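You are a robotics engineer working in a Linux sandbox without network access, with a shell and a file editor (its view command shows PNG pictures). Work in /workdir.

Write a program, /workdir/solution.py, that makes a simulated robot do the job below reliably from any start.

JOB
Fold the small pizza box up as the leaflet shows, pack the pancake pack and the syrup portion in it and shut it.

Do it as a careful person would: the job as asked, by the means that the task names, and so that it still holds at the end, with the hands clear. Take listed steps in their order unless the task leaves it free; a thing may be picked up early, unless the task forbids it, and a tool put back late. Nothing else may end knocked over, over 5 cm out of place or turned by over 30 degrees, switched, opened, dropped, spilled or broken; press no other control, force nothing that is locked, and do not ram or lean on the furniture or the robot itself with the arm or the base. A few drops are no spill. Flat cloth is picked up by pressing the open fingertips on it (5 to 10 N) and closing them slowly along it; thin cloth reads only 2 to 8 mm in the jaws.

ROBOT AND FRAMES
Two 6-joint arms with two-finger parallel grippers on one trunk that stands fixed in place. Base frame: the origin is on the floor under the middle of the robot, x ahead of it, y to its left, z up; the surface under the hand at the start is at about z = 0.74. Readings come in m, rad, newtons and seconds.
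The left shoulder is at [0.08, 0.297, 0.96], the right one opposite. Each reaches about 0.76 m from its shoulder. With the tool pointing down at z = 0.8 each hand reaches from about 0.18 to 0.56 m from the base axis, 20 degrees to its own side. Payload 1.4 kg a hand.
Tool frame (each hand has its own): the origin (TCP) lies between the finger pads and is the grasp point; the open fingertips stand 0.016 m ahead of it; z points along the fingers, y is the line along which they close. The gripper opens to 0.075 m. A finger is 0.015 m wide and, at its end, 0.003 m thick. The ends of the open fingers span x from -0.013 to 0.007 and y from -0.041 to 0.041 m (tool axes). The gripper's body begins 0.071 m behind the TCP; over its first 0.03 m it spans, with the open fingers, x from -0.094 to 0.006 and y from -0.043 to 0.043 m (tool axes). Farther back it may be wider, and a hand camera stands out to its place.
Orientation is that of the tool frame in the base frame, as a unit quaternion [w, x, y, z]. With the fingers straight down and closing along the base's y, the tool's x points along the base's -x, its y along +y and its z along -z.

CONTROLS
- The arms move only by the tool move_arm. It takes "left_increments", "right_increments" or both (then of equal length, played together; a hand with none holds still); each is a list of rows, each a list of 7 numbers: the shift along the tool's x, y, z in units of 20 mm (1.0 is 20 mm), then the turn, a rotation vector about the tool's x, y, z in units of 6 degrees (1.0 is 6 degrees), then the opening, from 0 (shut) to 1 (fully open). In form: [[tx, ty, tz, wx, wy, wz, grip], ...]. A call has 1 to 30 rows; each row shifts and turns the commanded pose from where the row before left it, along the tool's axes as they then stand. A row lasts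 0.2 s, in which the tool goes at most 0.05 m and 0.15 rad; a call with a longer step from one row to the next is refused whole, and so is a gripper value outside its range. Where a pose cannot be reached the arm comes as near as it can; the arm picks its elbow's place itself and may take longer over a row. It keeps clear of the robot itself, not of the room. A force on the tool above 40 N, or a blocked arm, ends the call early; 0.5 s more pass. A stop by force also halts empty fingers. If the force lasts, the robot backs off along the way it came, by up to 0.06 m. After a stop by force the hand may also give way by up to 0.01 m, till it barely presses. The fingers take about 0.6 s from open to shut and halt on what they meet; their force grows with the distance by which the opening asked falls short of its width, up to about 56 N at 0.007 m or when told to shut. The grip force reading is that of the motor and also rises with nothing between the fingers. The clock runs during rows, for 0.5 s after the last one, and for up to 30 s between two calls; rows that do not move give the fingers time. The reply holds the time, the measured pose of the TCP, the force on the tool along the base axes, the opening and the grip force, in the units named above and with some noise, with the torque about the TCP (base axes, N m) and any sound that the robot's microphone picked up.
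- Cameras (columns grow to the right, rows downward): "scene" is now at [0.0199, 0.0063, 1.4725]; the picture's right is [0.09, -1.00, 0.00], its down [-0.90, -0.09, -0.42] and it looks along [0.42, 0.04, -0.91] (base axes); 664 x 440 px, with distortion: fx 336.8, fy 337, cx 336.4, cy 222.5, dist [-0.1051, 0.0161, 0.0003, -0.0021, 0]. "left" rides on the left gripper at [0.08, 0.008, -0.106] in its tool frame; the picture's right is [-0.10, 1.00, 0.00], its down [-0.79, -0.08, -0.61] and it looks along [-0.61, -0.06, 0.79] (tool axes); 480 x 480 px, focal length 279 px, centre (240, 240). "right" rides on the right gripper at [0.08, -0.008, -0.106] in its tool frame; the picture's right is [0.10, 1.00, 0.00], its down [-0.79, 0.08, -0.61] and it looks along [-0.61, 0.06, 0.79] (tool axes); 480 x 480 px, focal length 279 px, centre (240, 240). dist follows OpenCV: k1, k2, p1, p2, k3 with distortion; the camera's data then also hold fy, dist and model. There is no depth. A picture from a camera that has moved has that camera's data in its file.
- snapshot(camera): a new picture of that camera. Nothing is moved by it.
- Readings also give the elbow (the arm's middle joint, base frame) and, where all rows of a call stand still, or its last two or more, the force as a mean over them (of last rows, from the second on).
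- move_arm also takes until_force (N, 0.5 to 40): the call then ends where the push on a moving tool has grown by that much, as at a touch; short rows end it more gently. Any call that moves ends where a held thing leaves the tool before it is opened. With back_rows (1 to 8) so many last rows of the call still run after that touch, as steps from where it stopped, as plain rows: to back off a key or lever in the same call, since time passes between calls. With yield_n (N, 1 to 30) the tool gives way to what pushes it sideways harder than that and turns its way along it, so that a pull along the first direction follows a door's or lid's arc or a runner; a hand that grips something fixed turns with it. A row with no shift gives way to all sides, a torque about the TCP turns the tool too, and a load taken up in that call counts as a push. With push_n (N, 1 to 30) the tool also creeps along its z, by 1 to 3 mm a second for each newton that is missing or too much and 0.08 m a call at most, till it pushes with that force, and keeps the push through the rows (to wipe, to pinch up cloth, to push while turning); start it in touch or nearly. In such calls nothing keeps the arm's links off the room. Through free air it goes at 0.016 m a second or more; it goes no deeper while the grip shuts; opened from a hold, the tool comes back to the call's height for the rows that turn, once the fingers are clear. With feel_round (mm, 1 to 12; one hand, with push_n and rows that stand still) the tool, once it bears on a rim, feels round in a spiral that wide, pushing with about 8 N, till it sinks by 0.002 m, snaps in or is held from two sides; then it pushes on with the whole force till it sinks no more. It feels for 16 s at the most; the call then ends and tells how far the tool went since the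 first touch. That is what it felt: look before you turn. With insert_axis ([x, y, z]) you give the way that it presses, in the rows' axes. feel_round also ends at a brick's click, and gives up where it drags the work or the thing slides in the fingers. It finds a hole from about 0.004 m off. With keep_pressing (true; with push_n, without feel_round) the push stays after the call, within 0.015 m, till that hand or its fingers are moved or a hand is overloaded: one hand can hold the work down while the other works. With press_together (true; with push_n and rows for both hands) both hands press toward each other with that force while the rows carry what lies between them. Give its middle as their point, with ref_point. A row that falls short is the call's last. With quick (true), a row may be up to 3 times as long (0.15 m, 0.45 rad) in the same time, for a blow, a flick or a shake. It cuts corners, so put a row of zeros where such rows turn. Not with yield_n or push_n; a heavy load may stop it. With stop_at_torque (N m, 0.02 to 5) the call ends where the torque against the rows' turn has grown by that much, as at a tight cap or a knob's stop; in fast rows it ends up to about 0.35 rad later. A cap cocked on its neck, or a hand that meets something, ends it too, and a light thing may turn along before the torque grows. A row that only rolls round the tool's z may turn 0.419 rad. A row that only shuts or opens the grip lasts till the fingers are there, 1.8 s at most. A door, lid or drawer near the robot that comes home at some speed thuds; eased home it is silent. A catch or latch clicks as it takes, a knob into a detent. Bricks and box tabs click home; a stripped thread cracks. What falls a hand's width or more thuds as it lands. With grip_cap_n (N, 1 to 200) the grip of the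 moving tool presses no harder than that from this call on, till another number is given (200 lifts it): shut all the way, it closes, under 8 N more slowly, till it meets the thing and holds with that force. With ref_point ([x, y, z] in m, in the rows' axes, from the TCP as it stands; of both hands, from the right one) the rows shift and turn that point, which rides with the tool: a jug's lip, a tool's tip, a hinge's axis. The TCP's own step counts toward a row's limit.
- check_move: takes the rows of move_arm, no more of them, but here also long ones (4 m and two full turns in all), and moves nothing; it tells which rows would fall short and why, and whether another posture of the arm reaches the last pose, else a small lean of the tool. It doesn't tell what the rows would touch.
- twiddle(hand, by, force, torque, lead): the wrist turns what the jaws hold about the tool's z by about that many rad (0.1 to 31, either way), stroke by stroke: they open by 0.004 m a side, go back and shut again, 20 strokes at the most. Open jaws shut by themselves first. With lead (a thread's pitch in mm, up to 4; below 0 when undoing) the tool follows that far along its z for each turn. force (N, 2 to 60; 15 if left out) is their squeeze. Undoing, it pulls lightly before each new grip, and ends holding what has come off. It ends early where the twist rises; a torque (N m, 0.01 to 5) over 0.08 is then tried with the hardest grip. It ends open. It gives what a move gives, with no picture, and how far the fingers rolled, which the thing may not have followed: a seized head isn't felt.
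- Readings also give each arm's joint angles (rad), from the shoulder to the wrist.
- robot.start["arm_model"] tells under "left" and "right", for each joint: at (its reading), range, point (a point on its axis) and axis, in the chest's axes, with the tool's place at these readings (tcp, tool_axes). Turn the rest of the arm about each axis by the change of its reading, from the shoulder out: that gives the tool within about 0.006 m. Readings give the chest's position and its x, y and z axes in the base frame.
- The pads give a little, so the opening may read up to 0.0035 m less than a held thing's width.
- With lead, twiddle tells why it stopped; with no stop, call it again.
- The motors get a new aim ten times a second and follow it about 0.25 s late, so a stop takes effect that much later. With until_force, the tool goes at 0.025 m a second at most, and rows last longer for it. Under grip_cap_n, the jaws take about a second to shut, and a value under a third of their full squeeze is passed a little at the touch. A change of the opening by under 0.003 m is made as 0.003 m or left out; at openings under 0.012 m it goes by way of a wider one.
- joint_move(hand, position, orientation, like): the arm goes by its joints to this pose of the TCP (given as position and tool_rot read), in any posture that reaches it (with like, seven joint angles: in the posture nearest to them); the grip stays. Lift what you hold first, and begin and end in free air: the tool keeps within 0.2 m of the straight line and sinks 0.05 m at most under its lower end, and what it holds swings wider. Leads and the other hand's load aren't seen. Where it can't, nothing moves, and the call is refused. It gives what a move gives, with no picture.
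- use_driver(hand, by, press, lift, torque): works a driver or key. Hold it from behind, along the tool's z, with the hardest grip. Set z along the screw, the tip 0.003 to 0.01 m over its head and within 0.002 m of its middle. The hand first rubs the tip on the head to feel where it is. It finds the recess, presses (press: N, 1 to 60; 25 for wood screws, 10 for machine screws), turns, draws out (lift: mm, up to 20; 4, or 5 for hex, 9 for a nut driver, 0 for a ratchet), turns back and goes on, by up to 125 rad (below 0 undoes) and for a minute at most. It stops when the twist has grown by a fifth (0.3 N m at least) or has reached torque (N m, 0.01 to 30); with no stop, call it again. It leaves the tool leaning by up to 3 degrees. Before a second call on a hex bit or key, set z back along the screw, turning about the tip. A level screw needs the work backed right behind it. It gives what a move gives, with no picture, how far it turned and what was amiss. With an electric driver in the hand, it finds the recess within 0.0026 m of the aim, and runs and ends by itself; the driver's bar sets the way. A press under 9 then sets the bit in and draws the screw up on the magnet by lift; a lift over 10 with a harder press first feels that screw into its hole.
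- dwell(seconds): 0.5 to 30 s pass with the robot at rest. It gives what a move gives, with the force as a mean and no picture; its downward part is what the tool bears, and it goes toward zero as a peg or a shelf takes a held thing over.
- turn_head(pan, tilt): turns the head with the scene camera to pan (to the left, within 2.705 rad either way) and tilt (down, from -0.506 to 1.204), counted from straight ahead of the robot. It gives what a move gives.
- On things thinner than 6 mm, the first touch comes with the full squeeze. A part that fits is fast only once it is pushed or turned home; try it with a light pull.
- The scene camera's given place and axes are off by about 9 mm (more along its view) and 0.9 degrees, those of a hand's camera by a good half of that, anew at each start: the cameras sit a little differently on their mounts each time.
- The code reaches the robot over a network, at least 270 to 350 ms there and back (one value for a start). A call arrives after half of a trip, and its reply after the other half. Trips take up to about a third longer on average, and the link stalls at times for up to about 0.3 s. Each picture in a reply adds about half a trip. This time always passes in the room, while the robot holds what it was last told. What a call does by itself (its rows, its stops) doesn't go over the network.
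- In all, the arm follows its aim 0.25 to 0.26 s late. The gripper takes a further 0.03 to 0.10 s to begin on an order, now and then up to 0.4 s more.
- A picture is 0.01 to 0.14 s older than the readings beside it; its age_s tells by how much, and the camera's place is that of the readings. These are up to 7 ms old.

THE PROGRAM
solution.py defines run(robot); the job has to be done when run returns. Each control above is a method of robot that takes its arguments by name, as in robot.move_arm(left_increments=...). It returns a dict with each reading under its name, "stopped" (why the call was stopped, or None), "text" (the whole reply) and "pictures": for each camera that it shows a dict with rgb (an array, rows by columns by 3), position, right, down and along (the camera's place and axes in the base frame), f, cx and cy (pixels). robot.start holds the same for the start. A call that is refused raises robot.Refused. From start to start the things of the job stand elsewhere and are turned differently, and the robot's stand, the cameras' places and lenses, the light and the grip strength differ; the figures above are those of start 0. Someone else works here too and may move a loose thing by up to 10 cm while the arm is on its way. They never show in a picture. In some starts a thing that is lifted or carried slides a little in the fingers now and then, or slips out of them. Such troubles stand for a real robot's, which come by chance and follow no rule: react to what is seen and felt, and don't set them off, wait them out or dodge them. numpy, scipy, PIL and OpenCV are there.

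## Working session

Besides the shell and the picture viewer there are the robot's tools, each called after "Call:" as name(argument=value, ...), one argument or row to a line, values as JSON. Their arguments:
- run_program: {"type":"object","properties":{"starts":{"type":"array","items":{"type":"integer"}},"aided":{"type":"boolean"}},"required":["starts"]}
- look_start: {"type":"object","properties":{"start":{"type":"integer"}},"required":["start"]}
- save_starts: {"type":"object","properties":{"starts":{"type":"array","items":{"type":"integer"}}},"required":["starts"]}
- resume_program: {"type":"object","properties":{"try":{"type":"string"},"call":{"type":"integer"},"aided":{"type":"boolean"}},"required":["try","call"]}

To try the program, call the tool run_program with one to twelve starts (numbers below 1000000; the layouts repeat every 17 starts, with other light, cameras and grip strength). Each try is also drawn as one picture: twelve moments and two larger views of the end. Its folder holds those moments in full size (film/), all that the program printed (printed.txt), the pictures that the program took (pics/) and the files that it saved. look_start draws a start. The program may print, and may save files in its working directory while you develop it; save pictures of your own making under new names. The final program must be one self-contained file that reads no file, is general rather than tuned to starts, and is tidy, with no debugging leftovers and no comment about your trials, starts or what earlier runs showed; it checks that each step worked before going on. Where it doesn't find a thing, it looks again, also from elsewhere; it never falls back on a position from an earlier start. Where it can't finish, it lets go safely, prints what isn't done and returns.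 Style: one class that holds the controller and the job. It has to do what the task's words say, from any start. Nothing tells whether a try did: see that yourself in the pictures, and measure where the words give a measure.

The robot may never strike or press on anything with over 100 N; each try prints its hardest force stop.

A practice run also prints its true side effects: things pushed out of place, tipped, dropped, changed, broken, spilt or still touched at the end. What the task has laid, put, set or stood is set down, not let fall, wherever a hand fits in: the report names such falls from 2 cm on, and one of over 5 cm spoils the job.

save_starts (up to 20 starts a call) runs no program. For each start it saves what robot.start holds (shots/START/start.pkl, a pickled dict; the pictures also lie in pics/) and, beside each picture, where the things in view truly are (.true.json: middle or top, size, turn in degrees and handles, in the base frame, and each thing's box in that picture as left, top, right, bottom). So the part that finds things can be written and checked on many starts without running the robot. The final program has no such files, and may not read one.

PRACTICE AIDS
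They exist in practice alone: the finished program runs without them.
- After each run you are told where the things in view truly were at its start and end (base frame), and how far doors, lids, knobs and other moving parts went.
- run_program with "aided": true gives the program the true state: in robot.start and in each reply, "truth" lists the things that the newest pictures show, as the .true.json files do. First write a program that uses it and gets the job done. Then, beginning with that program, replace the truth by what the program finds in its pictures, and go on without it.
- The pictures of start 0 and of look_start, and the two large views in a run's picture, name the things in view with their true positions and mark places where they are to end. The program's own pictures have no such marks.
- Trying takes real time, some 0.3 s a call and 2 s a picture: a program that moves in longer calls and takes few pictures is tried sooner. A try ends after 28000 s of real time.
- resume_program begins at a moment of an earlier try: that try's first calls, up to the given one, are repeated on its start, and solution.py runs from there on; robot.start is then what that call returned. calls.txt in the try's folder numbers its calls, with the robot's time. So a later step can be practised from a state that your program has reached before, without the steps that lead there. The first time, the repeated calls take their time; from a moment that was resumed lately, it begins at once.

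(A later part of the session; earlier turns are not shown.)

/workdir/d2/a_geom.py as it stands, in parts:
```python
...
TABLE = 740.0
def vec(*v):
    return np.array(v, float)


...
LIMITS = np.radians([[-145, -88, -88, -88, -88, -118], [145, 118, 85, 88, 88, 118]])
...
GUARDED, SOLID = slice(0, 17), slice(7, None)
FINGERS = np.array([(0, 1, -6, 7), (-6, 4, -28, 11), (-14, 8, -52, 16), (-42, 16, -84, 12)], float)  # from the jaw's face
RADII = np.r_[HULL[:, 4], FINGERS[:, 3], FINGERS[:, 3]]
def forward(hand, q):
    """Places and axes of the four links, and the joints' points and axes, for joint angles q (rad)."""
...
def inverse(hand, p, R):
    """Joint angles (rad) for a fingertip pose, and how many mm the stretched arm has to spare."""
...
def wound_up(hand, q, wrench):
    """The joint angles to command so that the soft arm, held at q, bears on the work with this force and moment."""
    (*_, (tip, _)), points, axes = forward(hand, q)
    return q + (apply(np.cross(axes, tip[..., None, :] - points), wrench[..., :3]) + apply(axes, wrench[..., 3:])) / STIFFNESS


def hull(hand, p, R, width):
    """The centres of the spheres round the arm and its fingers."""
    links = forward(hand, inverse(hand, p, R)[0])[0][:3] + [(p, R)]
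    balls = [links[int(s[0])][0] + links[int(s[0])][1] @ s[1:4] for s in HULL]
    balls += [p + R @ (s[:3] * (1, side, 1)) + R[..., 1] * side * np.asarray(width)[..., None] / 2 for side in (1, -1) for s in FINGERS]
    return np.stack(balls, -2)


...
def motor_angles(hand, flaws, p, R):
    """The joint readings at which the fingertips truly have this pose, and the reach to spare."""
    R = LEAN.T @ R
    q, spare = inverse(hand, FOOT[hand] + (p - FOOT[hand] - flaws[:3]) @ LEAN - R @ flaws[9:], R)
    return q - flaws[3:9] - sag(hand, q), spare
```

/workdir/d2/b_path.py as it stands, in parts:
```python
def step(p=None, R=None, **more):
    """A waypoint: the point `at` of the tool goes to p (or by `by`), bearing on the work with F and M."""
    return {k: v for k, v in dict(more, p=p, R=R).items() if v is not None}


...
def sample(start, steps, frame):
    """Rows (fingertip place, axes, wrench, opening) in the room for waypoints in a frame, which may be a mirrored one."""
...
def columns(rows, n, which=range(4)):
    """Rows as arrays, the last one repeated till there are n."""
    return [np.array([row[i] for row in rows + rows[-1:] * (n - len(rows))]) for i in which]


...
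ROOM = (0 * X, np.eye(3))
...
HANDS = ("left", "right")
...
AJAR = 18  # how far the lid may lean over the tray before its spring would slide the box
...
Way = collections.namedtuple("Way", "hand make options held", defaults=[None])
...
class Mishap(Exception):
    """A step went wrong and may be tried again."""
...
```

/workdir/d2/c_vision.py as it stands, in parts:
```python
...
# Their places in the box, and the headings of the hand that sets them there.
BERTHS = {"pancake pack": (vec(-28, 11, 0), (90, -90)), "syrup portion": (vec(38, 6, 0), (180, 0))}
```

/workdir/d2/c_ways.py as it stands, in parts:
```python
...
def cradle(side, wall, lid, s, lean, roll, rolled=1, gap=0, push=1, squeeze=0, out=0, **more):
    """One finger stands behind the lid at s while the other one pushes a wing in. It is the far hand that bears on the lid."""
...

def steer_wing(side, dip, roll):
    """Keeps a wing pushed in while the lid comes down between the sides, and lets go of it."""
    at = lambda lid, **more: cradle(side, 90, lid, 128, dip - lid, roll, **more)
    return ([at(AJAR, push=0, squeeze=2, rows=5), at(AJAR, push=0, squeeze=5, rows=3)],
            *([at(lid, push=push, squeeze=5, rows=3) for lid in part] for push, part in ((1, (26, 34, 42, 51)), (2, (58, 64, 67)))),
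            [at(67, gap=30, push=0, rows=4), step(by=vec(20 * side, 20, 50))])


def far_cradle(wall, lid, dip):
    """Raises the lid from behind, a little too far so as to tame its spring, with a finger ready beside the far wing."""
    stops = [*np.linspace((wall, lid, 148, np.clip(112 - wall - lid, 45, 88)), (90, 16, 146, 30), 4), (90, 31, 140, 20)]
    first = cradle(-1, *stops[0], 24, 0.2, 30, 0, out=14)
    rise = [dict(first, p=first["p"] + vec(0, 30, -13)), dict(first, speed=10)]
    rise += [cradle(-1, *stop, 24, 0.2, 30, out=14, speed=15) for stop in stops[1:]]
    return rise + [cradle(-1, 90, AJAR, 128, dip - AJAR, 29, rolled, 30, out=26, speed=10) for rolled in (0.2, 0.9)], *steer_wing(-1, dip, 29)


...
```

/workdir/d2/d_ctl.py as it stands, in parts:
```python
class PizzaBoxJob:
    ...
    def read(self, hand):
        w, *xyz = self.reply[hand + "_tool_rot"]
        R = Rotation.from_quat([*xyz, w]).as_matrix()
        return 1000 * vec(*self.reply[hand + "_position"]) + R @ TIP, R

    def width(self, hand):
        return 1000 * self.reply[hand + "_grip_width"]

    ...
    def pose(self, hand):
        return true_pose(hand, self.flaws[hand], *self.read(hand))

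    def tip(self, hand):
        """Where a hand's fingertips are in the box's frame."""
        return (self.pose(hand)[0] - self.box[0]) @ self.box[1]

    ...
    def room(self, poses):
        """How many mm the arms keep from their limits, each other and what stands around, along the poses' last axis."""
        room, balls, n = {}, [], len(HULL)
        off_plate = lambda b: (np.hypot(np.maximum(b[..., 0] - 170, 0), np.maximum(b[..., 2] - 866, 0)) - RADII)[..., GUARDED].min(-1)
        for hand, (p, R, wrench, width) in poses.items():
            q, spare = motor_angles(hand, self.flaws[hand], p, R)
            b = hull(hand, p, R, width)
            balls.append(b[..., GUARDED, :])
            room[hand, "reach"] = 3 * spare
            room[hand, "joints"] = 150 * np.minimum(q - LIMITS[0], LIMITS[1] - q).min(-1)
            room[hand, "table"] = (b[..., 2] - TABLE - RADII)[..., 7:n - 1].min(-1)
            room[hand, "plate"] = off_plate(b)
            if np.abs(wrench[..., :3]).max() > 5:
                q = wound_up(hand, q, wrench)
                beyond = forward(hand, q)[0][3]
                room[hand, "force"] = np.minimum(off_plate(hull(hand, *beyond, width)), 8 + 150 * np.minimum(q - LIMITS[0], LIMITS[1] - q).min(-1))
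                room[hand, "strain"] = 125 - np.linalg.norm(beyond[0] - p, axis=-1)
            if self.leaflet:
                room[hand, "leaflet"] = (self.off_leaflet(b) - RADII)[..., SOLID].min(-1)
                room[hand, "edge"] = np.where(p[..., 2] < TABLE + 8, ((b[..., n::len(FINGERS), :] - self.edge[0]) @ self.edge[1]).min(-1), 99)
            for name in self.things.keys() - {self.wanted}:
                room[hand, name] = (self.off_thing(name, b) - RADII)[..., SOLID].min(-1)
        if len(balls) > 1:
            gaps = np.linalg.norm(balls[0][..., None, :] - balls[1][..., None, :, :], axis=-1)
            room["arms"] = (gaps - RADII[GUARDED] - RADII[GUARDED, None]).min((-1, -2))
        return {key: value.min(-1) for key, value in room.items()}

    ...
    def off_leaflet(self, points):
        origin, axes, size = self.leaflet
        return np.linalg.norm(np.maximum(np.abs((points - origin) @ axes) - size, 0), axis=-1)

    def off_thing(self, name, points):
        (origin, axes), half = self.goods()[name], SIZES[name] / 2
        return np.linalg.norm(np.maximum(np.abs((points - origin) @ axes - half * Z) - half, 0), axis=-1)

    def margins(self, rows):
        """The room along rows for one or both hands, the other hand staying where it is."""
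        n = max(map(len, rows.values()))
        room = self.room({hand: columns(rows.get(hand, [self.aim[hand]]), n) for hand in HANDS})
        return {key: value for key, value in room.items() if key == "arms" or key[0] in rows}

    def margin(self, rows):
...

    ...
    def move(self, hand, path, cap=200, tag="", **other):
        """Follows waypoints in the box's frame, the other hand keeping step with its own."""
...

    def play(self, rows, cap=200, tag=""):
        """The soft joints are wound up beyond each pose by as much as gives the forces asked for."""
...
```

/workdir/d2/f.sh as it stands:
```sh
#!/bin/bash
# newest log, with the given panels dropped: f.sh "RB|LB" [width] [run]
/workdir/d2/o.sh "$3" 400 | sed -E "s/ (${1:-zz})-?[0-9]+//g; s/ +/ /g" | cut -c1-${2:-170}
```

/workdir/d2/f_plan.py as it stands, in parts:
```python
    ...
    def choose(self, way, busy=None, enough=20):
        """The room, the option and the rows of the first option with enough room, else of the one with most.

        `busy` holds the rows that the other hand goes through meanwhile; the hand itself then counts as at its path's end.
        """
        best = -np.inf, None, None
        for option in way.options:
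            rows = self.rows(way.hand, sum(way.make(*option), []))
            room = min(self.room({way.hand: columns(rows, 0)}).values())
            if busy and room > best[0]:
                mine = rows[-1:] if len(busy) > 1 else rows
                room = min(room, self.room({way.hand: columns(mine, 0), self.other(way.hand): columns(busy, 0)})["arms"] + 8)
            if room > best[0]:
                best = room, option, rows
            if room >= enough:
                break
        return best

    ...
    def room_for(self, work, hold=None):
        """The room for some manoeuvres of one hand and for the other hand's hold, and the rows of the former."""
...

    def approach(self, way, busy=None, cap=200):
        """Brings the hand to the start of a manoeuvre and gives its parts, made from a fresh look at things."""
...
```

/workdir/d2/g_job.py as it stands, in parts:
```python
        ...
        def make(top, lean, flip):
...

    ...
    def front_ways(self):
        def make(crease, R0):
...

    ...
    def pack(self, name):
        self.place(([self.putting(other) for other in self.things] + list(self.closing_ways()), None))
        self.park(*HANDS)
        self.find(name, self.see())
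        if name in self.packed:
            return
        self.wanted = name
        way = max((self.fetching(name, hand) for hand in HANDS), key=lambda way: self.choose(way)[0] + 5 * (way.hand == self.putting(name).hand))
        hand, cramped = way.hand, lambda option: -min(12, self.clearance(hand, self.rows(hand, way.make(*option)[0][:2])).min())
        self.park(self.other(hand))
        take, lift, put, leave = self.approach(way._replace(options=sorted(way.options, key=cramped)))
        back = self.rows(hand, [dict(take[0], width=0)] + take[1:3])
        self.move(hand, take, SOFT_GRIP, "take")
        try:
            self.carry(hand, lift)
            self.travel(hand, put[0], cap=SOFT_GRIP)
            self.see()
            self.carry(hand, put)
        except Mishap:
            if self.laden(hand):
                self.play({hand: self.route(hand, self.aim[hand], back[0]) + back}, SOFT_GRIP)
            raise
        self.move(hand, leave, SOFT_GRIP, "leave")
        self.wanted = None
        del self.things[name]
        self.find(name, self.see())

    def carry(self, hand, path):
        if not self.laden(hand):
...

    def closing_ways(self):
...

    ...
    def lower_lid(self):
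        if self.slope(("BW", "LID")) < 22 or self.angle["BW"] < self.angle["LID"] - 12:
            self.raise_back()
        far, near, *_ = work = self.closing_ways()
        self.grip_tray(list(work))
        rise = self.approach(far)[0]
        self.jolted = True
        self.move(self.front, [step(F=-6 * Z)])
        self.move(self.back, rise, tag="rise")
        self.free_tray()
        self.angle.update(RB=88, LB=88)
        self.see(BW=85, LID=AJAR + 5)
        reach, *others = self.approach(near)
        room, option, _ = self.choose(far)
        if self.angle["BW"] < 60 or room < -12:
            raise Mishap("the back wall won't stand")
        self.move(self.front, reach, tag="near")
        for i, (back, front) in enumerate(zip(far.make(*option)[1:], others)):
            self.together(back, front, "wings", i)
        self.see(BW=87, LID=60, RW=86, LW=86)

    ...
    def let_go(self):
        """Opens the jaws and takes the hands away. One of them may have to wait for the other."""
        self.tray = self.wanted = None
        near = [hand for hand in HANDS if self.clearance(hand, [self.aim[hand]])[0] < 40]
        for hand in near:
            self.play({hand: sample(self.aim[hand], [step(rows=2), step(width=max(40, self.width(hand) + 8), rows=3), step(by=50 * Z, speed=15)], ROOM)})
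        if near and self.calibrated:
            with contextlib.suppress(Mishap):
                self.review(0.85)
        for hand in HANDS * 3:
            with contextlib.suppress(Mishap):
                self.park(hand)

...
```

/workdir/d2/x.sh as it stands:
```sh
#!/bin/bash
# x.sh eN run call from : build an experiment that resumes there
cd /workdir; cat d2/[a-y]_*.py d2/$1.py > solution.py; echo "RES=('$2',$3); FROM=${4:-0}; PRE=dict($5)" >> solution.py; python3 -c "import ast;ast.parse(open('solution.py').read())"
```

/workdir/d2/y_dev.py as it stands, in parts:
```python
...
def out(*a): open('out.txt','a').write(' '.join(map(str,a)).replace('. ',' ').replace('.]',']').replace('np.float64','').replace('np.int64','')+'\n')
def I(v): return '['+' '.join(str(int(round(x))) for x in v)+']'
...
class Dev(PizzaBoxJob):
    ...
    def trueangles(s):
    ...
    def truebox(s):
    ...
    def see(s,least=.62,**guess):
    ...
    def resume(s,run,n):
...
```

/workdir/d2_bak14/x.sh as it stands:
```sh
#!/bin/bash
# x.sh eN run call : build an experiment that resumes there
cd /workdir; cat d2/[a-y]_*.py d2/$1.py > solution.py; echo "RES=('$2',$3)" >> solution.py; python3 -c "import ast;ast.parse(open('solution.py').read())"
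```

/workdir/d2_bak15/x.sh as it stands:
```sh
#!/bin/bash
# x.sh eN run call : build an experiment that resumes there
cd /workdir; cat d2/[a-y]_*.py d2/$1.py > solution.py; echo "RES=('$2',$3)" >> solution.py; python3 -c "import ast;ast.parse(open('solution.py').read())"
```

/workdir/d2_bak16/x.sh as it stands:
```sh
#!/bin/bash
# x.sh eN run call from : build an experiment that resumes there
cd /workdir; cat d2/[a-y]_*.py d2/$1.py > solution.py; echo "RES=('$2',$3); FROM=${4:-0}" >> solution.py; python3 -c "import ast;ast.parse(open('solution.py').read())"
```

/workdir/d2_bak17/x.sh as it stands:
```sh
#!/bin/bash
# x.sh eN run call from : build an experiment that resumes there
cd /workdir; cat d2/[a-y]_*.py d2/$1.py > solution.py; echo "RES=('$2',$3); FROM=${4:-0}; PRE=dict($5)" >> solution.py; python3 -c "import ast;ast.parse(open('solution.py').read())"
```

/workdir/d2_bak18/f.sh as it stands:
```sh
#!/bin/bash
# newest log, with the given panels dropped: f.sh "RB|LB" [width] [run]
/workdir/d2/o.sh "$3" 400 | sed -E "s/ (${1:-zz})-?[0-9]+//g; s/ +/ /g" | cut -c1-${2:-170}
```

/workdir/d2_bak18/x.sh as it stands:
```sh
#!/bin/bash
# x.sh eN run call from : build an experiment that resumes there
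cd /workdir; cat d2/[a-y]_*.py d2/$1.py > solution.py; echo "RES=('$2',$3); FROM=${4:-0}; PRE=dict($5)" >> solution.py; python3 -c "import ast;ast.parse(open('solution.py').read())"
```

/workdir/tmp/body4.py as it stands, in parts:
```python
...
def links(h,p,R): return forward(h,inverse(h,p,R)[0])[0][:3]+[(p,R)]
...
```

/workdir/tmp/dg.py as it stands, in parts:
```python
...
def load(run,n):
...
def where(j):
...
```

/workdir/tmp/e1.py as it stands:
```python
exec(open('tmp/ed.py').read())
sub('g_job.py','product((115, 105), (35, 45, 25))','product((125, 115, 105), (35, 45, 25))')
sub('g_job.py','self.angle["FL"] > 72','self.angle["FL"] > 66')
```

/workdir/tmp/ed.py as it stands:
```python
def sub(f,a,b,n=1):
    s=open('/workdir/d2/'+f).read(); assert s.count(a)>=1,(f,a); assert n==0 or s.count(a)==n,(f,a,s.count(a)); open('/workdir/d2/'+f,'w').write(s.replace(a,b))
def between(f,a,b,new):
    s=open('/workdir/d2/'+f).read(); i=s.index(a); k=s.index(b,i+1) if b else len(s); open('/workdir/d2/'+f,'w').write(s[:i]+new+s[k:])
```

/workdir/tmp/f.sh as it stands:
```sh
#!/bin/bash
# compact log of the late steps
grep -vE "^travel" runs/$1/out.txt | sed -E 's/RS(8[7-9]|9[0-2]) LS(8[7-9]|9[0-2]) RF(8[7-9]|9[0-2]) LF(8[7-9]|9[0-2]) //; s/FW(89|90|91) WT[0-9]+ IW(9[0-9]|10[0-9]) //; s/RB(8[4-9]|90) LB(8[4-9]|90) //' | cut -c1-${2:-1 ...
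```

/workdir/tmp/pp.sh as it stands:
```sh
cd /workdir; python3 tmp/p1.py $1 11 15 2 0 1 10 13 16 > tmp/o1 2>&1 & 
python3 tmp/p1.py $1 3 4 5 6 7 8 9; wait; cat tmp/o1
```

```bash
cd /workdir; python3 d2/m.py 126_start3 423_,424_,425_,428_,429_,430_ 3 440 >/dev/null; tmp/f.sh 126_start16 200 | sed -n '/== locking/,/== raising/p' | sed -E 's/RS[0-9]+ LS[0-9]+ //; s/RB[0-9]+ LB[0-9]+ //' | tail -42 | grep -v "^  tight"
```

```text
rise[223] l[-1 -70 90] e[-1 -1 2] F[-5 4 0] w2/54 | box[447 -23] y155 RF88 LF88 FW86 WT4 IW28  
   see[228] box[447 -23] y155 RF68 LF68 FW42 IW24 sh0.99 
hold[233] r[-79 51 36] e[3 1 4] F[-2 0 -10] w2/54 | box[443 -20] y155 RF68 LF84 FW37 IW24  
push[238] l[79 -65 62] e[5 3 -4] F[1 2 -1] w75/0 | box[443 -20] y155 RF95 LF90 FW90 WT5 IW32  
over[239] l[78 -61 22] e[5 -6 -6] F[2 -2 -2] w70/0 | box[450 -18] y153 FW87 WT76 IW69  
over[240] l[39 -81 31] e[0 3 1] F[2 -1 0] w40/1 | box[451 -17] y152 FW86 WT65 IW70  
take[241] l[40 -86 28] e[1 -4 16] F[-4 2 -15] w9/54 | box[451 -20] y153 FW90 WT68 IW112  
  # place -114 -> 20 cost 2 [-3 -2  2]
slide[247] l[27 -72 28] e[-22 6 16] F[1 1 -7] w9/21 r[1 5 0] | box[419 -83] y173 t1 z0.743 FW90 WT66 IW114  
   see[250] box[419 -83] y173 t1 z0.743 FW90 WT66 IW114 sh0.95 ERR  MOVED27
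  # place -23 -> 20 cost 1 [-1 -1  0]
slide[251] l[54 -84 28] e[-20 4 16] F[1 2 -8] w9/21 r[1 5 0] | box[398 -105] y173 t1 z0.743 FW90 WT66 IW114  
seat[259] r[-41 -79 53] e[-1 4 -2] F[0 1 -7] | box[398 -106] y173 t1 z0.743 FW90 WT66 IW114  
seat[260] r[-40 -79 50] e[0 4 -5] F[-3 -1 -24] | box[398 -106] y173 t1 z0.743 FW90 WT66 IW114  
nip[261] l[56 -78 25] e[-15 7 13] F[-1 1 -3] w15/12 r[1 3 0] | box[398 -106] y173  
ease[262] l[56 -78 25] e[-15 7 13] F[1 1 -4] w15/12 r[1 3 0] | box[398 -106] y173  
nip[263] l[57 -79 25] e[-14 7 13] F[0 1 -4] w14/24 r[1 3 1] | box[398 -106] y173  
ease[264] l[57 -78 23] e[-14 7 11] F[1 -1 -4] w15/2 r[1 3 1] | box[398 -106] y173  
nip[265] l[57 -79 23] e[-14 7 11] F[0 2 -5] w13/33 r[1 3 1] | box[398 -106] y173  
ease[266] l[57 -79 22] e[-14 7 10] F[1 -1 -2] w16/0 r[1 3 1] | box[398 -106] y173  
seat[270] r[-40 -76 51] e[0 4 -4] F[-2 -1 -4] | box[389 -104] y173 t1 z0.743 FW90 WT70 IW110  
seat[271] r[-38 -67 28] e[2 13 -27] F[0 0 0] r[4 1 1] | box[391 -102] y174 t1 z0.743 FW90 WT70 IW110  stopped in row 4 (right hand): the force on the tool passed its limit 
  # MISHAP a hand was stopped
   see[279] box[397 -86] y171 RF82 LF82 FW59 WT42 IW65 sh0.36 ERR lost
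   see[286] box[397 -86] y171 RF77 LF77 FW51 WT41 IW63 sh0.95 ERR  MOVED20
   see[289] box[397 -86] y171 RF77 LF77 FW51 WT41 IW63 sh0.98 ERR RF-6
hold[290] r[-82 52 32] e[-1 2 0] F[-1 -1 -8] w2/54 | box[397 -86] y171 RF75 LF87 FW49 WT41 IW63  
push[295] l[64 -81 35] e[-3 0 4] F[-3 3 -2] w45/0 | box[400 -86] y170 FW90 WT43 IW63  
over[296] l[46 -67 35] e[7 3 -1] F[-4 2 -3] w38/2 | box[399 -87] y171 RF89 LF90 FW88 WT38 IW86  
over[297] l[44 -71 34] e[6 2 2] F[0 1 1] w30/4 | box[401 -87] y171 RF89 LF90 FW88 WT42 IW98  stopped in row 6 (left hand): the held thing left the tool; the comman
take[299] l[44 -80 25] e[5 2 13] F[-4 1 -13] w8/28 | box[400 -88] y171 FW90 WT62 IW118  
seat[309] r[-42 -80 54] e[-2 3 -1] F[-2 -1 -8] | box[401 -88] y171 FW90 WT62 IW118  
seat[310] r[-42 -79 50] e[-2 4 -5] F[-1 0 -25] | box[401 -88] y171 FW90 WT63 IW117  
nip[311] l[47 -80 10] e[3 3 -2] F[-2 0 -1] w12/13 | box[401 -88] y171  
ease[312] l[46 -81 11] e[2 3 -1] F[0 0 -1] w15/0 | box[401 -88] y171  
nip[313] l[46 -81 11] e[2 2 -1] F[-1 0 0] w10/26 | box[401 -88] y171  
ease[314] l[46 -81 11] e[2 2 -1] F[-1 1 0] w15/0 | box[401 -88] y171  
nip[315] l[46 -81 11] e[3 2 -1] F[0 0 1] w9/32 | box[401 -88] y171 t1 z0.743  
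ease[316] l[46 -81 11] e[2 3 -1] F[1 1 0] w15/0 | box[401 -88] y171 [('heard', 'click, click')] 
   see[321] box[401 -88] y171 sh0.90 
  # == keeping the back ears in 321
  # == raising the back wall 321
```

View /workdir/tmp/a.png

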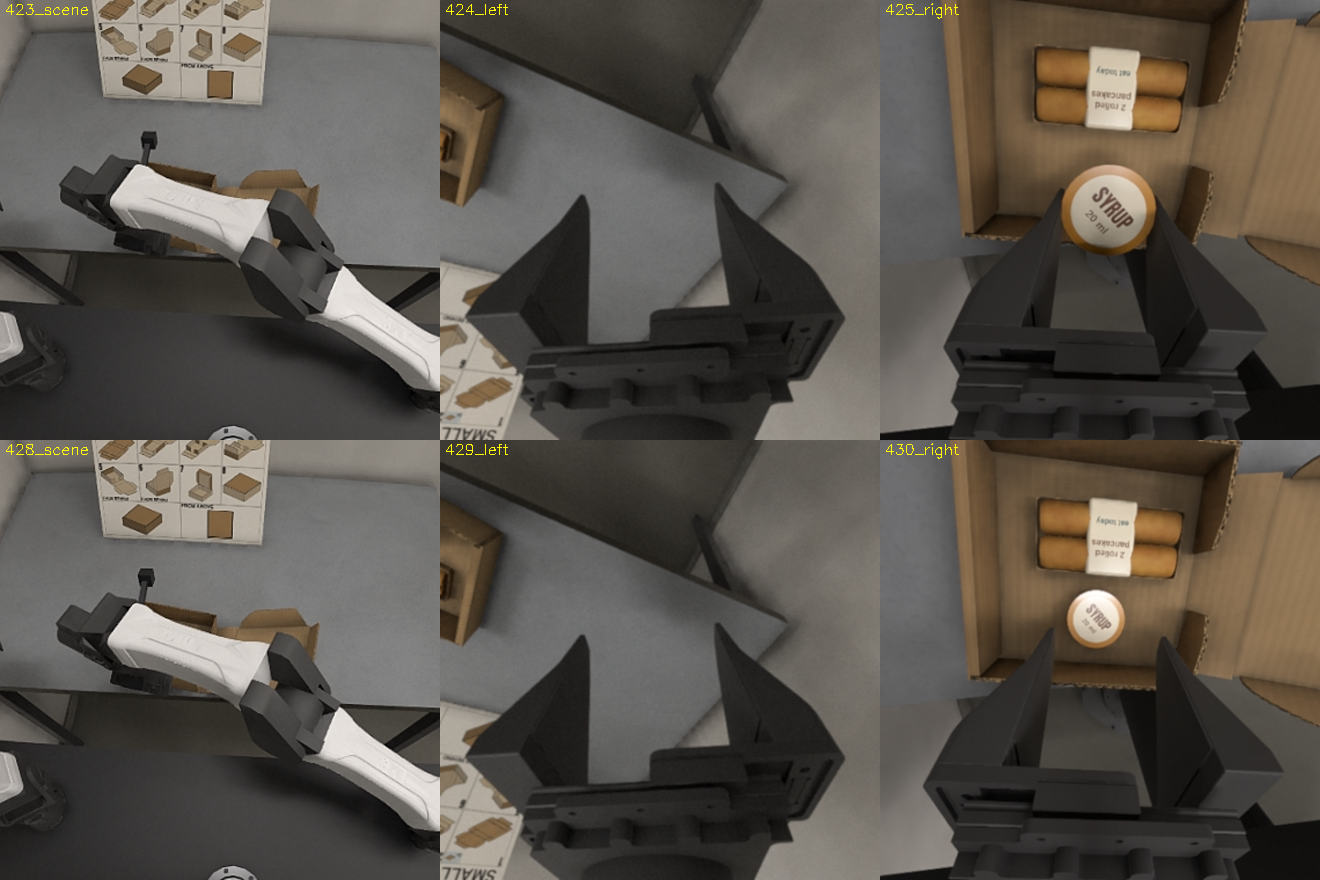

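```bash
cd /workdir; cat > tmp/e.py <<'EOF'
exec(open('/workdir/tmp/dg.py').read())
def pairs(j,P):
    b=[hull(h,P[h][0][None],P[h][1][None],np.array([P[h][2]]))[0] for h in HANDS]
    g=np.linalg.norm(b[0][:,None]-b[1][None],axis=-1)-RADII[:,None]-RADII[None]
    return [(int(i),int(k),int(g[i,k])) for i,k in zip(*np.unravel_index(np.argsort(g.ravel())[:6],g.shape))]
for run,n in (('126_start15',500),('126_start15',557),('126_start15',615),('126_start13',430),('126_start0',436)):
    j=load(run,n); print(run,n,where(j),pairs(j,{h:(*j.read(h),j.width(h)) for h in HANDS}))
EOF
OMP_NUM_THREADS=1 python3 tmp/e.py; grep -h "other arm" runs/12[0-6]_start*/out.txt | cut -c1-60 | head -20; sed -n '/^def hull/,/^def /p' d2/a_geom.py; sed -n '/^HULL/,/^GUARDED/p' d2/a_geom.py | tail -4
```

```text
126_start15 500 (419,45,152) [(3, 15, 7), (35, 15, 7), (22, 15, 20), (20, 15, 21), (1, 15, 22), (18, 15, 35)]
126_start15 557 (421,48,151) [(3, 15, 3), (35, 15, 4), (22, 15, 19), (1, 15, 20), (20, 15, 20), (34, 15, 31)]
126_start15 615 (410,52,149) [(3, 15, 30), (35, 15, 32), (20, 15, 41), (22, 15, 43), (34, 19, 44), (1, 15, 46)]
126_start13 430 (355,140,165) [(35, 15, 25), (3, 15, 26), (34, 19, 32), (22, 15, 34), (20, 15, 35), (1, 15, 36)]
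126_start0 436 (405,52,160) [(35, 15, 23), (3, 15, 27), (34, 20, 28), (22, 15, 31), (1, 15, 33), (35, 20, 35)]
travel[438] r[31 12 100] e[60 -284 33] F[-1 2 0] w75/0 r[61 
travel[163] r[58 94 103] e[156 -28 36] F[0 1 0] w36/0 r[2 26
travel[463] r[35 3 101] e[65 -293 34] F[0 1 -1] w75/0 r[69 6
travel[598] r[26 19 103] e[55 -279 42] F[0 0 0] w75/0 r[61 5
travel[438] r[16 22 104] e[45 -273 36] F[1 5 0] w75/0 r[68 6
roll40[262] l[17 -147 0] e[17 9 -22] F[-1 2 -11] r[17 -4 0] 
lip[500] l[-5 -36 171] e[-5 0 13] F[2 0 0] w75/0 | box[412 4
lip[519] l[0 -36 174] e[0 -1 14] F[1 0 1] w75/0 | box[412 47
lip[538] l[0 -33 176] e[0 1 16] F[2 0 -1] w75/0 | box[413 49
lip[557] l[-1 -33 179] e[-1 1 19] F[2 -1 0] w75/0 | box[414 
def hull(hand, p, R, width):
    """The centres of the spheres round the arm and its fingers."""
    links = forward(hand, inverse(hand, p, R)[0])[0][:3] + [(p, R)]
    balls = [links[int(s[0])][0] + links[int(s[0])][1] @ s[1:4] for s in HULL]
    balls += [p + R @ (s[:3] * (1, side, 1)) + R[..., 1] * side * np.asarray(width)[..., None] / 2 for side in (1, -1) for s in FINGERS]
    return np.stack(balls, -2)


# An arm's flaws are the shifts of its foot, its joints' readings (rad) and its fingertips. Besides, it leans and sags.
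USUAL_FLAWS = {hand: np.r_[2, -2 * side, -0.8, np.radians([0, -0.5, 0.55, 0, 0, 0]), 0, 0, 0] for hand, side in (("left", 1), ("right", -1))}
LEAN, SAG = turn(Y, -0.88), np.radians([0, 0.25, 0.05, 0.53, 0.64, 1.72]) / 1000


def sag(hand, q):
    (3, -46, 0, -150, 35), (3, -48, 0, -112, 32), (3, -90, 30, -104, 18), (3, -90, -30, -104, 18),
    (3, -45, 32, -102, 15), (3, -45, -32, -102, 15), (3, -5, 32, -100, 13), (3, -5, -32, -100, 13),
    (3, 88, 0, -131, 25), (3, 40, 0, -142, 12), (3, -20, 0, -68, 20)], float)
GUARDED, SOLID = slice(0, 17), slice(7, None)
```

```bash
cd /workdir; sed -n '1,143p' d2/a_geom.py | sed -n '38,143p' | grep -v "^    (\(3\|0\|1\|2\), " ; grep -n "hull(" d2/*.py tmp/pp.sh tmp/dg.py | cut -c1-170
```

```text
def wrap(deg):
    return (deg + 180) % 360 - 180


def down(heading, pitch=0, roll=0):
    """Tool axes with the fingers down, leaning by pitch toward heading and by roll to its left."""
    return turn(Z, heading) @ turn(Y, -pitch) @ turn(X, roll) @ np.diag([-1.0, 1, -1])


def apply(R, v):
    return (R @ v[..., None])[..., 0]


# ---- The arms. Joint angles are counted from: upper arm upright, forearm and tool straight ahead.
FOOT = {"left": vec(60, 300, 960), "right": vec(60, -300, 960)}
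SHOULDER, UPPER, FORE, WRIST = vec(20, 0, 0), vec(0, 0, 264), vec(245, 0, 60), vec(74, 0, 0)
HAND = vec(44, 0, 182.3)  # from the wrist to between the fingertips, in tool axes
TIP = vec(0, 0, 16)  # from the TCP to the same place
TOOL_AHEAD = np.array([[0.0, 0, 1], [0, 1, 0], [-1, 0, 0]])
LIMITS = np.radians([[-145, -88, -88, -88, -88, -118], [145, 118, 85, 88, 88, 118]])
STIFFNESS = vec(80, 80, 80, 10, 10, 10) * 1000  # N mm per rad
# Spheres round the arm: link (upper arm, forearm, wrist, hand from the fingertips), centre, radius.
# The first ones are the hand as the robot sees it when it keeps clear of itself, the last ones the hand as it is.
HULL = np.array([
GUARDED, SOLID = slice(0, 17), slice(7, None)
FINGERS = np.array([(0, 1, -6, 7), (-6, 4, -28, 11), (-14, 8, -52, 16), (-42, 16, -84, 12)], float)  # from the jaw's face
RADII = np.r_[HULL[:, 4], FINGERS[:, 3], FINGERS[:, 3]]


def forward(hand, q):
    """Places and axes of the four links, and the joints' points and axes, for joint angles q (rad)."""
    about = lambda axis, i: expm(q[..., i, None] * axis)
    trunk = about(Z, 0)
    upper = trunk @ about(Y, 1)
    fore = upper @ about(Y, 2)
    wrist = fore @ about(Y, 3)
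    tool = wrist @ about(Z, 4) @ about(X, 5) @ TOOL_AHEAD
    p1 = FOOT[hand] + trunk @ SHOULDER
    p2 = p1 + upper @ UPPER
    p3 = p2 + fore @ FORE
    p4 = p3 + wrist @ WRIST
    links = [(p1, upper), (p2, fore), (p3, wrist), (p4 + tool @ HAND, tool)]
    points = np.stack([FOOT[hand] + 0 * p1, p1, p2, p3, p4, p4], -2)
    axes = np.stack([trunk[..., 2]] + [trunk[..., 1]] * 3 + [wrist[..., 2], tool[..., 2]], -2)
    return links, points, axes


def inverse(hand, p, R):
    """Joint angles (rad) for a fingertip pose, and how many mm the stretched arm has to spare."""
    w = p - R @ HAND - FOOT[hand]
    q1 = np.arctan2(w[..., 1], w[..., 0])
    M = expm(-q1[..., None] * Z) @ R @ TOOL_AHEAD.T
    pitch = np.arctan2(-M[..., 2, 0], M[..., 0, 0])
    r = np.hypot(w[..., 0], w[..., 1]) - SHOULDER[0] - WRIST[0] * np.cos(pitch)
    z = w[..., 2] + WRIST[0] * np.sin(pitch)
    a, b, d = UPPER[2], np.linalg.norm(FORE), np.hypot(r, z)
    q2 = np.arctan2(r, z) - np.arccos(np.clip((a * a + d * d - b * b) / (2 * a * d), -1, 1))
    q3 = np.arccos(np.clip((d * d - a * a - b * b) / (2 * a * b), -1, 1)) - np.arctan2(FORE[0], FORE[2])
    q5, q6 = np.arcsin(np.clip(M[..., 1, 0], -1, 1)), np.arctan2(-M[..., 1, 2], M[..., 1, 1])
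    return np.stack([q1, q2, q3, pitch - q2 - q3, q5, q6], -1), a + b - d


def wound_up(hand, q, wrench):
    """The joint angles to command so that the soft arm, held at q, bears on the work with this force and moment."""
    (*_, (tip, _)), points, axes = forward(hand, q)
    return q + (apply(np.cross(axes, tip[..., None, :] - points), wrench[..., :3]) + apply(axes, wrench[..., 3:])) / STIFFNESS


def hull(hand, p, R, width):
    """The centres of the spheres round the arm and its fingers."""
    links = forward(hand, inverse(hand, p, R)[0])[0][:3] + [(p, R)]
    balls = [links[int(s[0])][0] + links[int(s[0])][1] @ s[1:4] for s in HULL]
    balls += [p + R @ (s[:3] * (1, side, 1)) + R[..., 1] * side * np.asarray(width)[..., None] / 2 for side in (1, -1) for s in FINGERS]
    return np.stack(balls, -2)


# An arm's flaws are the shifts of its foot, its joints' readings (rad) and its fingertips. Besides, it leans and sags.
USUAL_FLAWS = {hand: np.r_[2, -2 * side, -0.8, np.radians([0, -0.5, 0.55, 0, 0, 0]), 0, 0, 0] for hand, side in (("left", 1), ("right", -1))}
LEAN, SAG = turn(Y, -0.88), np.radians([0, 0.25, 0.05, 0.53, 0.64, 1.72]) / 1000


def sag(hand, q):
    (*_, (p, R)), points, axes = forward(hand, q)
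    return SAG * (np.cross((p + R @ vec(-30, 0, -110))[..., None, :] - points, -9.81 * Z) * axes).sum(-1)


def true_pose(hand, flaws, p, R):
    """Where the fingertips truly are when they are read at this pose."""
    q = inverse(hand, p, R)[0]
    p, R = forward(hand, q + flaws[3:9] + sag(hand, q))[0][3]
    return FOOT[hand] + flaws[:3] + (p + R @ flaws[9:] - FOOT[hand]) @ LEAN.T, LEAN @ R


def motor_angles(hand, flaws, p, R):
    """The joint readings at which the fingertips truly have this pose, and the reach to spare."""
    R = LEAN.T @ R
    q, spare = inverse(hand, FOOT[hand] + (p - FOOT[hand] - flaws[:3]) @ LEAN - R @ flaws[9:], R)
    return q - flaws[3:9] - sag(hand, q), spare
d2/a_geom.py:114:def hull(hand, p, R, width):
d2/d_ctl.py:56:            b = hull(hand, p, R, width)
d2/d_ctl.py:65:                room[hand, "force"] = np.minimum(off_plate(hull(hand, *beyond, width)), 8 + 150 * np.minimum(q - LIMITS[0], LIMITS[1] - q).min(-1))
d2/d_ctl.py:167:        balls, radii = hull(hand, p, R, width)[:, SOLID], RADII[SOLID]
d2/e_see.py:24:                solids += [c + (r + (3 if link == 3 else -7)) * BALL for c, (link, *_, r) in zip(hull(hand, p, R, width)[SOLID], HULL[SOLID])]
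d2/ovl.py:15:        C=(hull(h,q)-A(cam['position'])*1000)@A([cam['right'],cam['down'],cam['along']]).T; uv,k=proj(cam,C)
```

```bash
cd /workdir; cat > tmp/e.py <<'EOF'
exec(open('tmp/ed.py').read())
between('a_geom.py','# Spheres round the arm: link','FINGERS = np','''# Spheres round the arm: link (upper arm, forearm, wrist, hand from the fingertips), centre, radius.
ARM = [(0, 0, 0, 60, 48), (0, 0, 0, 160, 48), (0, 4, 0, 278, 61), (1, 32, 0, 54, 45), (1, 101, 0, 53, 48), (1, 182, 0, 67, 57),
       (1, 242, 0, 60, 50), (2, 34, 0, 10, 40), (2, 62, 0, 56, 46), (2, 55, 0, 8, 46)]
GUARD = np.array(ARM + [(3, -51, 0, -143, 33), (3, -25, 0, -88, 51), (3, -81, 55, -86, 9), (3, -81, -55, -86, 9), (3, 76, 0, -140, 20),
                        (3, -11, 27, -37, 19), (3, -11, -27, -37, 19)], float)  # as the robot sees it when it keeps clear of itself
HULL = np.array(ARM + [(3, -46, 0, -150, 35), (3, -48, 0, -112, 32), (3, -90, 30, -104, 18), (3, -90, -30, -104, 18), (3, -45, 32, -102, 15),
                       (3, -45, -32, -102, 15), (3, -5, 32, -100, 13), (3, -5, -32, -100, 13), (3, 88, 0, -131, 25), (3, 40, 0, -142, 12),
                       (3, -20, 0, -68, 20)], float)
''')
between('a_geom.py','def hull(hand','# An arm\'s flaws','''def centres(links, spheres):
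    return [links[int(s[0])][0] + links[int(s[0])][1] @ s[1:4] for s in spheres]


def guard(hand, q):
    return np.stack(centres(forward(hand, q)[0], GUARD), -2)


def hull(hand, p, R, width):
    """The centres of the spheres round the arm and its fingers."""
    balls = centres(forward(hand, inverse(hand, p, R)[0])[0][:3] + [(p, R)], HULL)
    balls += [p + R @ (s[:3] * (1, side, 1)) + R[..., 1] * side * np.asarray(width)[..., None] / 2 for side in (1, -1) for s in FINGERS]
    return np.stack(balls, -2)


''')
between('d_ctl.py','        room, balls, n = {}','        return {key: value.min(-1)','''        room, balls, n = {}, [], len(HULL)
        off_plate = lambda b: (np.hypot(np.maximum(b[..., 0] - 170, 0), np.maximum(b[..., 2] - 866, 0)) - GUARD[:, 4]).min(-1)
        for hand, (p, R, wrench, width) in poses.items():
            q, spare = motor_angles(hand, self.flaws[hand], p, R)
            b = hull(hand, p, R, width)
            balls.append(guard(hand, q))
            room[hand, "reach"] = 3 * spare
            room[hand, "joints"] = 150 * np.minimum(q - LIMITS[0], LIMITS[1] - q).min(-1)
            room[hand, "table"] = (b[..., 2] - TABLE - RADII)[..., :n - 1].min(-1)
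            room[hand, "plate"] = off_plate(balls[-1])
            if np.abs(wrench[..., :3]).max() > 5:
                q = wound_up(hand, q, wrench)
                room[hand, "force"] = np.minimum(off_plate(guard(hand, q)), 8 + 150 * np.minimum(q - LIMITS[0], LIMITS[1] - q).min(-1))
                room[hand, "strain"] = 125 - np.linalg.norm(forward(hand, q)[0][3][0] - p, axis=-1)
            if self.leaflet:
                room[hand, "leaflet"] = (self.off_leaflet(b) - RADII).min(-1)
                room[hand, "edge"] = np.where(p[..., 2] < TABLE + 8, ((b[..., n::len(FINGERS), :] - self.edge[0]) @ self.edge[1]).min(-1), 99)
            for name in self.things.keys() - {self.wanted}:
                room[hand, name] = (self.off_thing(name, b) - RADII).min(-1)
        if len(balls) > 1:
            gaps = np.linalg.norm(balls[0][..., None, :] - balls[1][..., None, :, :], axis=-1)
            room["arms"] = (gaps - GUARD[:, 4] - GUARD[:, 4:]).min((-1, -2))
''')
sub('d_ctl.py','hull(hand, p, R, width)[:, SOLID], RADII[SOLID]','hull(hand, p, R, width), RADII')
sub('e_see.py','zip(hull(hand, p, R, width)[SOLID], HULL[SOLID])','zip(hull(hand, p, R, width), HULL)')
sub('c_vision.py','(vec(-28, 11, 0), (90, -90)), "syrup portion": (vec(38, 6, 0)','(vec(-30, 11, 0), (90, -90)), "syrup portion": (vec(43, 6, 0)')
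EOF
python3 tmp/e.py; grep -n "SOLID\|GUARDED" d2/*.py; cat > tmp/e.py <<'EOF'
exec(open('/workdir/tmp/dg.py').read())
for run,n in (('126_start15',500),('126_start15',615),('126_start13',430),('126_start0',436)):
    j=load(run,n); way=j.closing_ways()[2]
    print(run,j.room({h:columns([(*j.pose(h),np.zeros(6),75)],0) for h in HANDS})['arms'])
    for o in way.options:
        rows=j.rows(way.hand,sum(way.make(*o),[])); print(o,[int(j.margins({'left':[r]})['arms']) for r in rows[:14]])
EOF
cat d2/zoff.py | head -8; OMP_NUM_THREADS=1 python3 tmp/e.py
```

```text
# offline job object
import glob,pickle
src=''.join(open(f).read() for f in sorted(glob.glob('/workdir/d2/[a-y]_*.py')))
exec(compile(src,'src','exec'),globals())
def out(*a): pass
def offline(n=15):
    class Rb: start=pickle.load(open(f'/workdir/shots/{n}/start.pkl','rb')); Refused=Exception
    j=Dev(Rb()); side={'left':1,'right':-1}
126_start15 7.016099943616375
(15,) [13, 9, 5, 3, 2, 0, 0, -1, -2, -3, -4, -3, -2, -1]
(25,) [14, 8, 3, 0, -2, -3, -5, -6, -7, -8, -9, -8, -7, -7]
(5,) [17, 15, 13, 12, 13, 12, 11, 10, 9, 8, 8, 8, 9, 10]
126_start15 30.193136605727403
(15,) [35, 32, 31, 30, 30, 29, 27, 26, 25, 24, 23, 24, 25, 25]
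(25,) [33, 30, 27, 26, 25, 23, 22, 21, 20, 19, 18, 18, 19, 20]
(5,) [40, 39, 38, 39, 40, 39, 37, 36, 35, 34, 33, 34, 35, 35]
126_start13 26.430272178201974
(15,) [28, 26, 25, 24, 24, 23, 23, 22, 21, 20, 20, 20, 21, 22]
(25,) [23, 20, 17, 16, 15, 14, 13, 12, 11, 11, 10, 11, 12, 12]
(5,) [37, 36, 35, 34, 34, 33, 32, 31, 30, 30, 29, 30, 31, 32]
126_start0 27.560360703705115
(15,) [29, 26, 24, 23, 24, 23, 22, 21, 20, 20, 19, 20, 21, 21]
(25,) [23, 20, 17, 15, 14, 13, 12, 11, 10, 10, 9, 10, 11, 11]
(5,) [36, 34, 32, 31, 30, 29, 28, 27, 27, 26, 25, 26, 27, 28]
```

```bash
cd /workdir; cat > tmp/e.py <<'EOF'
exec(open('tmp/ed.py').read())
between('c_ways.py','def steer_wing(','def far_cradle','''def steer_wing(side, dip, roll):
    """Keeps a wing pushed in while the lid comes down between the sides, and lets go of it. The far hand takes the lid on lower."""
    at = lambda lid, **more: cradle(side, 90, lid, 128, dip - lid, roll, **more)
    lower = [at(67, out=14, rows=4), at(69, out=22, rolled=0.3, rows=5), at(80, out=22, rolled=0.3, speed=8), step(rows=2)]
    return ([at(AJAR, push=0, squeeze=2, rows=5), at(AJAR, push=0, squeeze=5, rows=3)],
            *([at(lid, push=push, squeeze=5, rows=3) for lid in part] for push, part in ((1, (26, 34, 42, 51)), (2, (58, 64, 67)))),
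            (lower if side < 0 else [at(67, gap=30, push=0, rows=4)]) + [step(by=vec(20 * side, 20, 50))])


''')
sub('g_job.py','''        room, option, _ = self.choose(far)
''','''        steering = Way(far.hand, lambda dip: far.make(dip)[1:], far.options)
        room, option, _ = self.choose(steering)
''')
sub('g_job.py','zip(far.make(*option)[1:], others)','zip(steering.make(*option), others)')
sub('g_job.py','self.see(BW=87, LID=60, RW=86, LW=86)','self.see(BW=87, LID=65, RW=86, LW=86)')
sub('f_plan.py','["arms"] + 8)','["arms"] + 3)')
sub('g_job.py','''            self.carry(hand, put)
''','''            self.carry(hand, put)
            if self.tip(hand)[2] > 19:
                raise Mishap(f"the {name} won't go down")
''')
between('g_job.py','        for hand in near:\n','        if near and self.calibrated','''        for hand in near:
            ways = [sample(self.aim[hand], [step(rows=2), step(width=max(40, self.width(hand) + 8), rows=3), step(by=shift, speed=15)], ROOM)
                    for shift in (50 * Z, 45 * Z - 25 * X, 45 * Z + 25 * X, -45 * self.aim[hand][1][:, 2])]
            self.play({hand: max(ways, key=lambda rows: min(0, self.margin({hand: rows})))})
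''')
EOF
python3 tmp/e.py; cat tmp/pp.sh | head -40; OMP_NUM_THREADS=1 timeout 550 bash tmp/pp.sh 30 2>&1 | cut -c1-220 | tail -32
```

```text
cd /workdir; python3 tmp/p1.py $1 11 15 2 0 1 10 13 16 > tmp/o1 2>&1 & 
python3 tmp/p1.py $1 3 4 5 6 7 8 9; wait; cat tmp/o1
3 RSlf:24 RSf:47 LSlf(457,-9,227):24 LSf:51 fe(477,15,211):26 be(437,40,139):16 fl(437,90,155):24 fr(517,65,187):22 roll(477,115,147):38 seat(417,-34,147):5 bl(437,140,171):23 back:23 shove:30 RW(497,190,171):25 LW:68 FL
4 RSlb:23 RSb:37 LSlb(394,73,142):21 LSb:51 fe(354,73,166):32 be(354,48,190):22 fl:21 fr:21 roll(394,48,158):31 seat(374,-51,150):26 bl(394,-51,174):39 back:40 shove:39 RW:22 LW(394,-26,158):38 FL:23 pack(414,23,150):33 
5 LSlb(287,-50,175):7 LSb(327,-50,167):22 RSlb(347,-50,159):24 RSb(387,-50,159):21 fe(367,0,175):30 be(367,0,183):35 fl:29 fr:17 roll(387,24,159):33 seat(387,-75,159):22 bl(387,-75,175):43 back:27 shove:40 RW:22 LW(387,-
6 RSlb(474,88,149):22 RSb:47 LSlb(434,63,133):24 LSb:51 fe(414,113,181):34 be(434,13,133):16 fl(434,113,157):27 fr(434,63,189):21 roll(434,113,157):43 seat(414,-36,133):6 bl(454,113,173):21 back:22 shove:27 RW(514,138,16
7 RSlf:32 RSf:29 LSlf(351,43,222):29 LSf:50 fe(431,43,198):20 be(411,68,134):11 fl(391,118,150):20 fr(431,93,190):24 roll(411,143,158):49 seat(391,-81,190):5 bl:21 back:22 shove(391,-31,182):39 RW:27 LW(391,18,166):36 FL
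8 RSlb:14 RSb(441,-1,165):42 LSlb(401,-1,141):21 LSb:51 fe(361,23,173):31 be(401,-26,181):30 fl:22 fr:21 roll(401,-26,157):34 seat(381,-51,165):21 bl(401,-26,173):41 back:41 shove:39 RW(401,-26,181):30 LW(401,-1,165):36 
9 RSlb:18 RSb:47 LSlb(451,28,137):20 LSb:47 fe(451,103,193):35 be(431,28,161):20 fl:39 fr:17 roll:22 seat(431,-71,137):16 bl(431,103,169):28 back:42 shove:40 RW(511,153,169):25 LW:53 FL:19 pack(451,103,161):33 pan[58, -5
11 LSlb(319,5,165):10 LSb:27 RSlb(359,-44,157):25 RSb:13 fe(359,-19,173):24 be(339,30,189):29 fl(339,30,181):29 fr:14 roll(399,30,157):36 seat(359,-44,157):25 bl(359,30,181):20 back:42 shove:30 RW(359,30,189):30 LW(359,5
15 LSlf(292,99,183):-2[for-2,] LSf(332,124,191):21 RSlf(372,124,199):21 RSf(392,124,207):28 fe(432,99,207):28 be(412,0,159):30 fl:37 fr:14 roll:31 seat(372,-50,151):27 bl(412,24,167):21 back:21 shove:25 RW(412,0,183):22 
2 RSlf(419,133,192):21 RSf:16 LSlf(399,33,224):25 LSf:51 fe(419,83,208):36 be(399,58,160):23 fl:45 fr:14 roll:32 seat(399,-66,136):26 bl(379,133,176):31 back:31 shove:34 RW(379,33,192):24 LW(379,83,176):30 FL:26 pack:20 
0 RSlf:20 RSf:26 LSlf(339,94,213):28 LSf:40 fe(379,94,181):32 be(419,19,165):29 fl:46 fr:16 roll:17 seat(339,19,157):20 bl(379,44,173):26 back:26 shove:27 RW(379,-5,181):28 LW(379,19,165):44 FL:21 pack(399,69,165):29 pan
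1 LSlf:16 LSb:16 RSlb(352,-40,156):25 RSf(372,-65,196):19 fe(332,-15,172):21 be(332,-15,188):28 fl(312,-15,172):17 fr(372,-40,188):19 roll(392,-15,156):30 seat(352,-40,156):25 bl(372,-15,180):23 back:23 shove:28 RW:30 LW
10 RSlb(415,143,154):14 RSb:28 LSlb(415,118,138):24 LSb:47 fe(375,193,162):23 be(395,68,138):14 fl:23 fr:14 roll:48 seat(395,18,138):2[rea2,61,] bl(375,218,186):23 back:24 shove:27 RW(495,218,170):31 LW:22 FL(475,218,178
13 LSlb:26 LSb:51 RSlb:14 RSb(383,103,149):23 fe(363,103,165):20 be(383,78,165):31 fl:49 fr:18 roll(403,78,157):39 seat(343,3,157):20 bl(343,78,181):31 back:31 shove:34 RW(343,53,197):30 LW(343,53,173):23 FL:25 pack(383,
16 RSlb:14 RSb:47 LSlb(448,12,135):22 LSb:47 fe(408,62,183):30 be(428,12,159):31 fl:38 fr:23 roll:34 seat(408,-87,167):20 bl:25 back(408,-37,175):39 shove:38 RW:28 LW(428,-12,159):23 FL:34 pack(448,12,159):21 pan[24, -70
```

```bash
cd /workdir; cat > d2/e4.py <<'EOF'
def experiment(j):
    j.resume(*RES); j.see(); QUIETTAG=1
    way,lift,hold=j.front_ways(); held=False; show=j.show; j.show=lambda *a:0; j.audit=lambda *a:0
    for h,lat,cap,press,rows in PRE['V']:
        if h and not held:
            j.move(hold.hand,j.approach(hold,j.room_for([lift])[1])[0]); held=True
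        j.press=press; plant,roll,leave=j.approach(lift)
        f=lambda path:[dict(s,F=s['F']*(lat,lat,1)) if 'F' in s else s for s in path]
        plant,roll=f(plant),[dict(s,rows=rows) for s in f(roll)]
        b0=j.truebox()[0]
        try:
            j.move('left',plant,cap); w0=j.width('left'); f0=j.reply['left_finger_force']
            j.move('left',roll[:12],cap); w=j.width('left'); T=j.trueangles()
            out((h,lat,cap,press,rows),'w%.0f/%.0f -> %.0f/%.0f'%(w0,f0,w,j.reply['left_finger_force']),'WT%.0f IW%.0f'%(T['WT'],T['IW']),'e',I(j.tip('left')-(j.aim['left'][0]-j.box[0])@j.box[1]),'moved',I(j.truebox()[0]-b0))
            j.move('left',leave,cap)
        except Mishap as m: out('mishap',m); j.let_go(); held=False
        j.see()
        if j.angle['IW']>6: break
EOF
d2/x.sh e4 126_start7 225 0 "V=[(0,1,16,20,1),(0,1.5,16,20,1),(0,1,12,20,1),(0,1,22,20,1),(0,1.5,16,23,1),(1,1,16,20,1),(1,1.5,16,20,1),(1,2,16,20,1),(1,2,12,20,1),(1,2,22,20,1),(1,1.5,12,20,1),(1,2.5,16,18,1)]"
```

```text
(no output)
```

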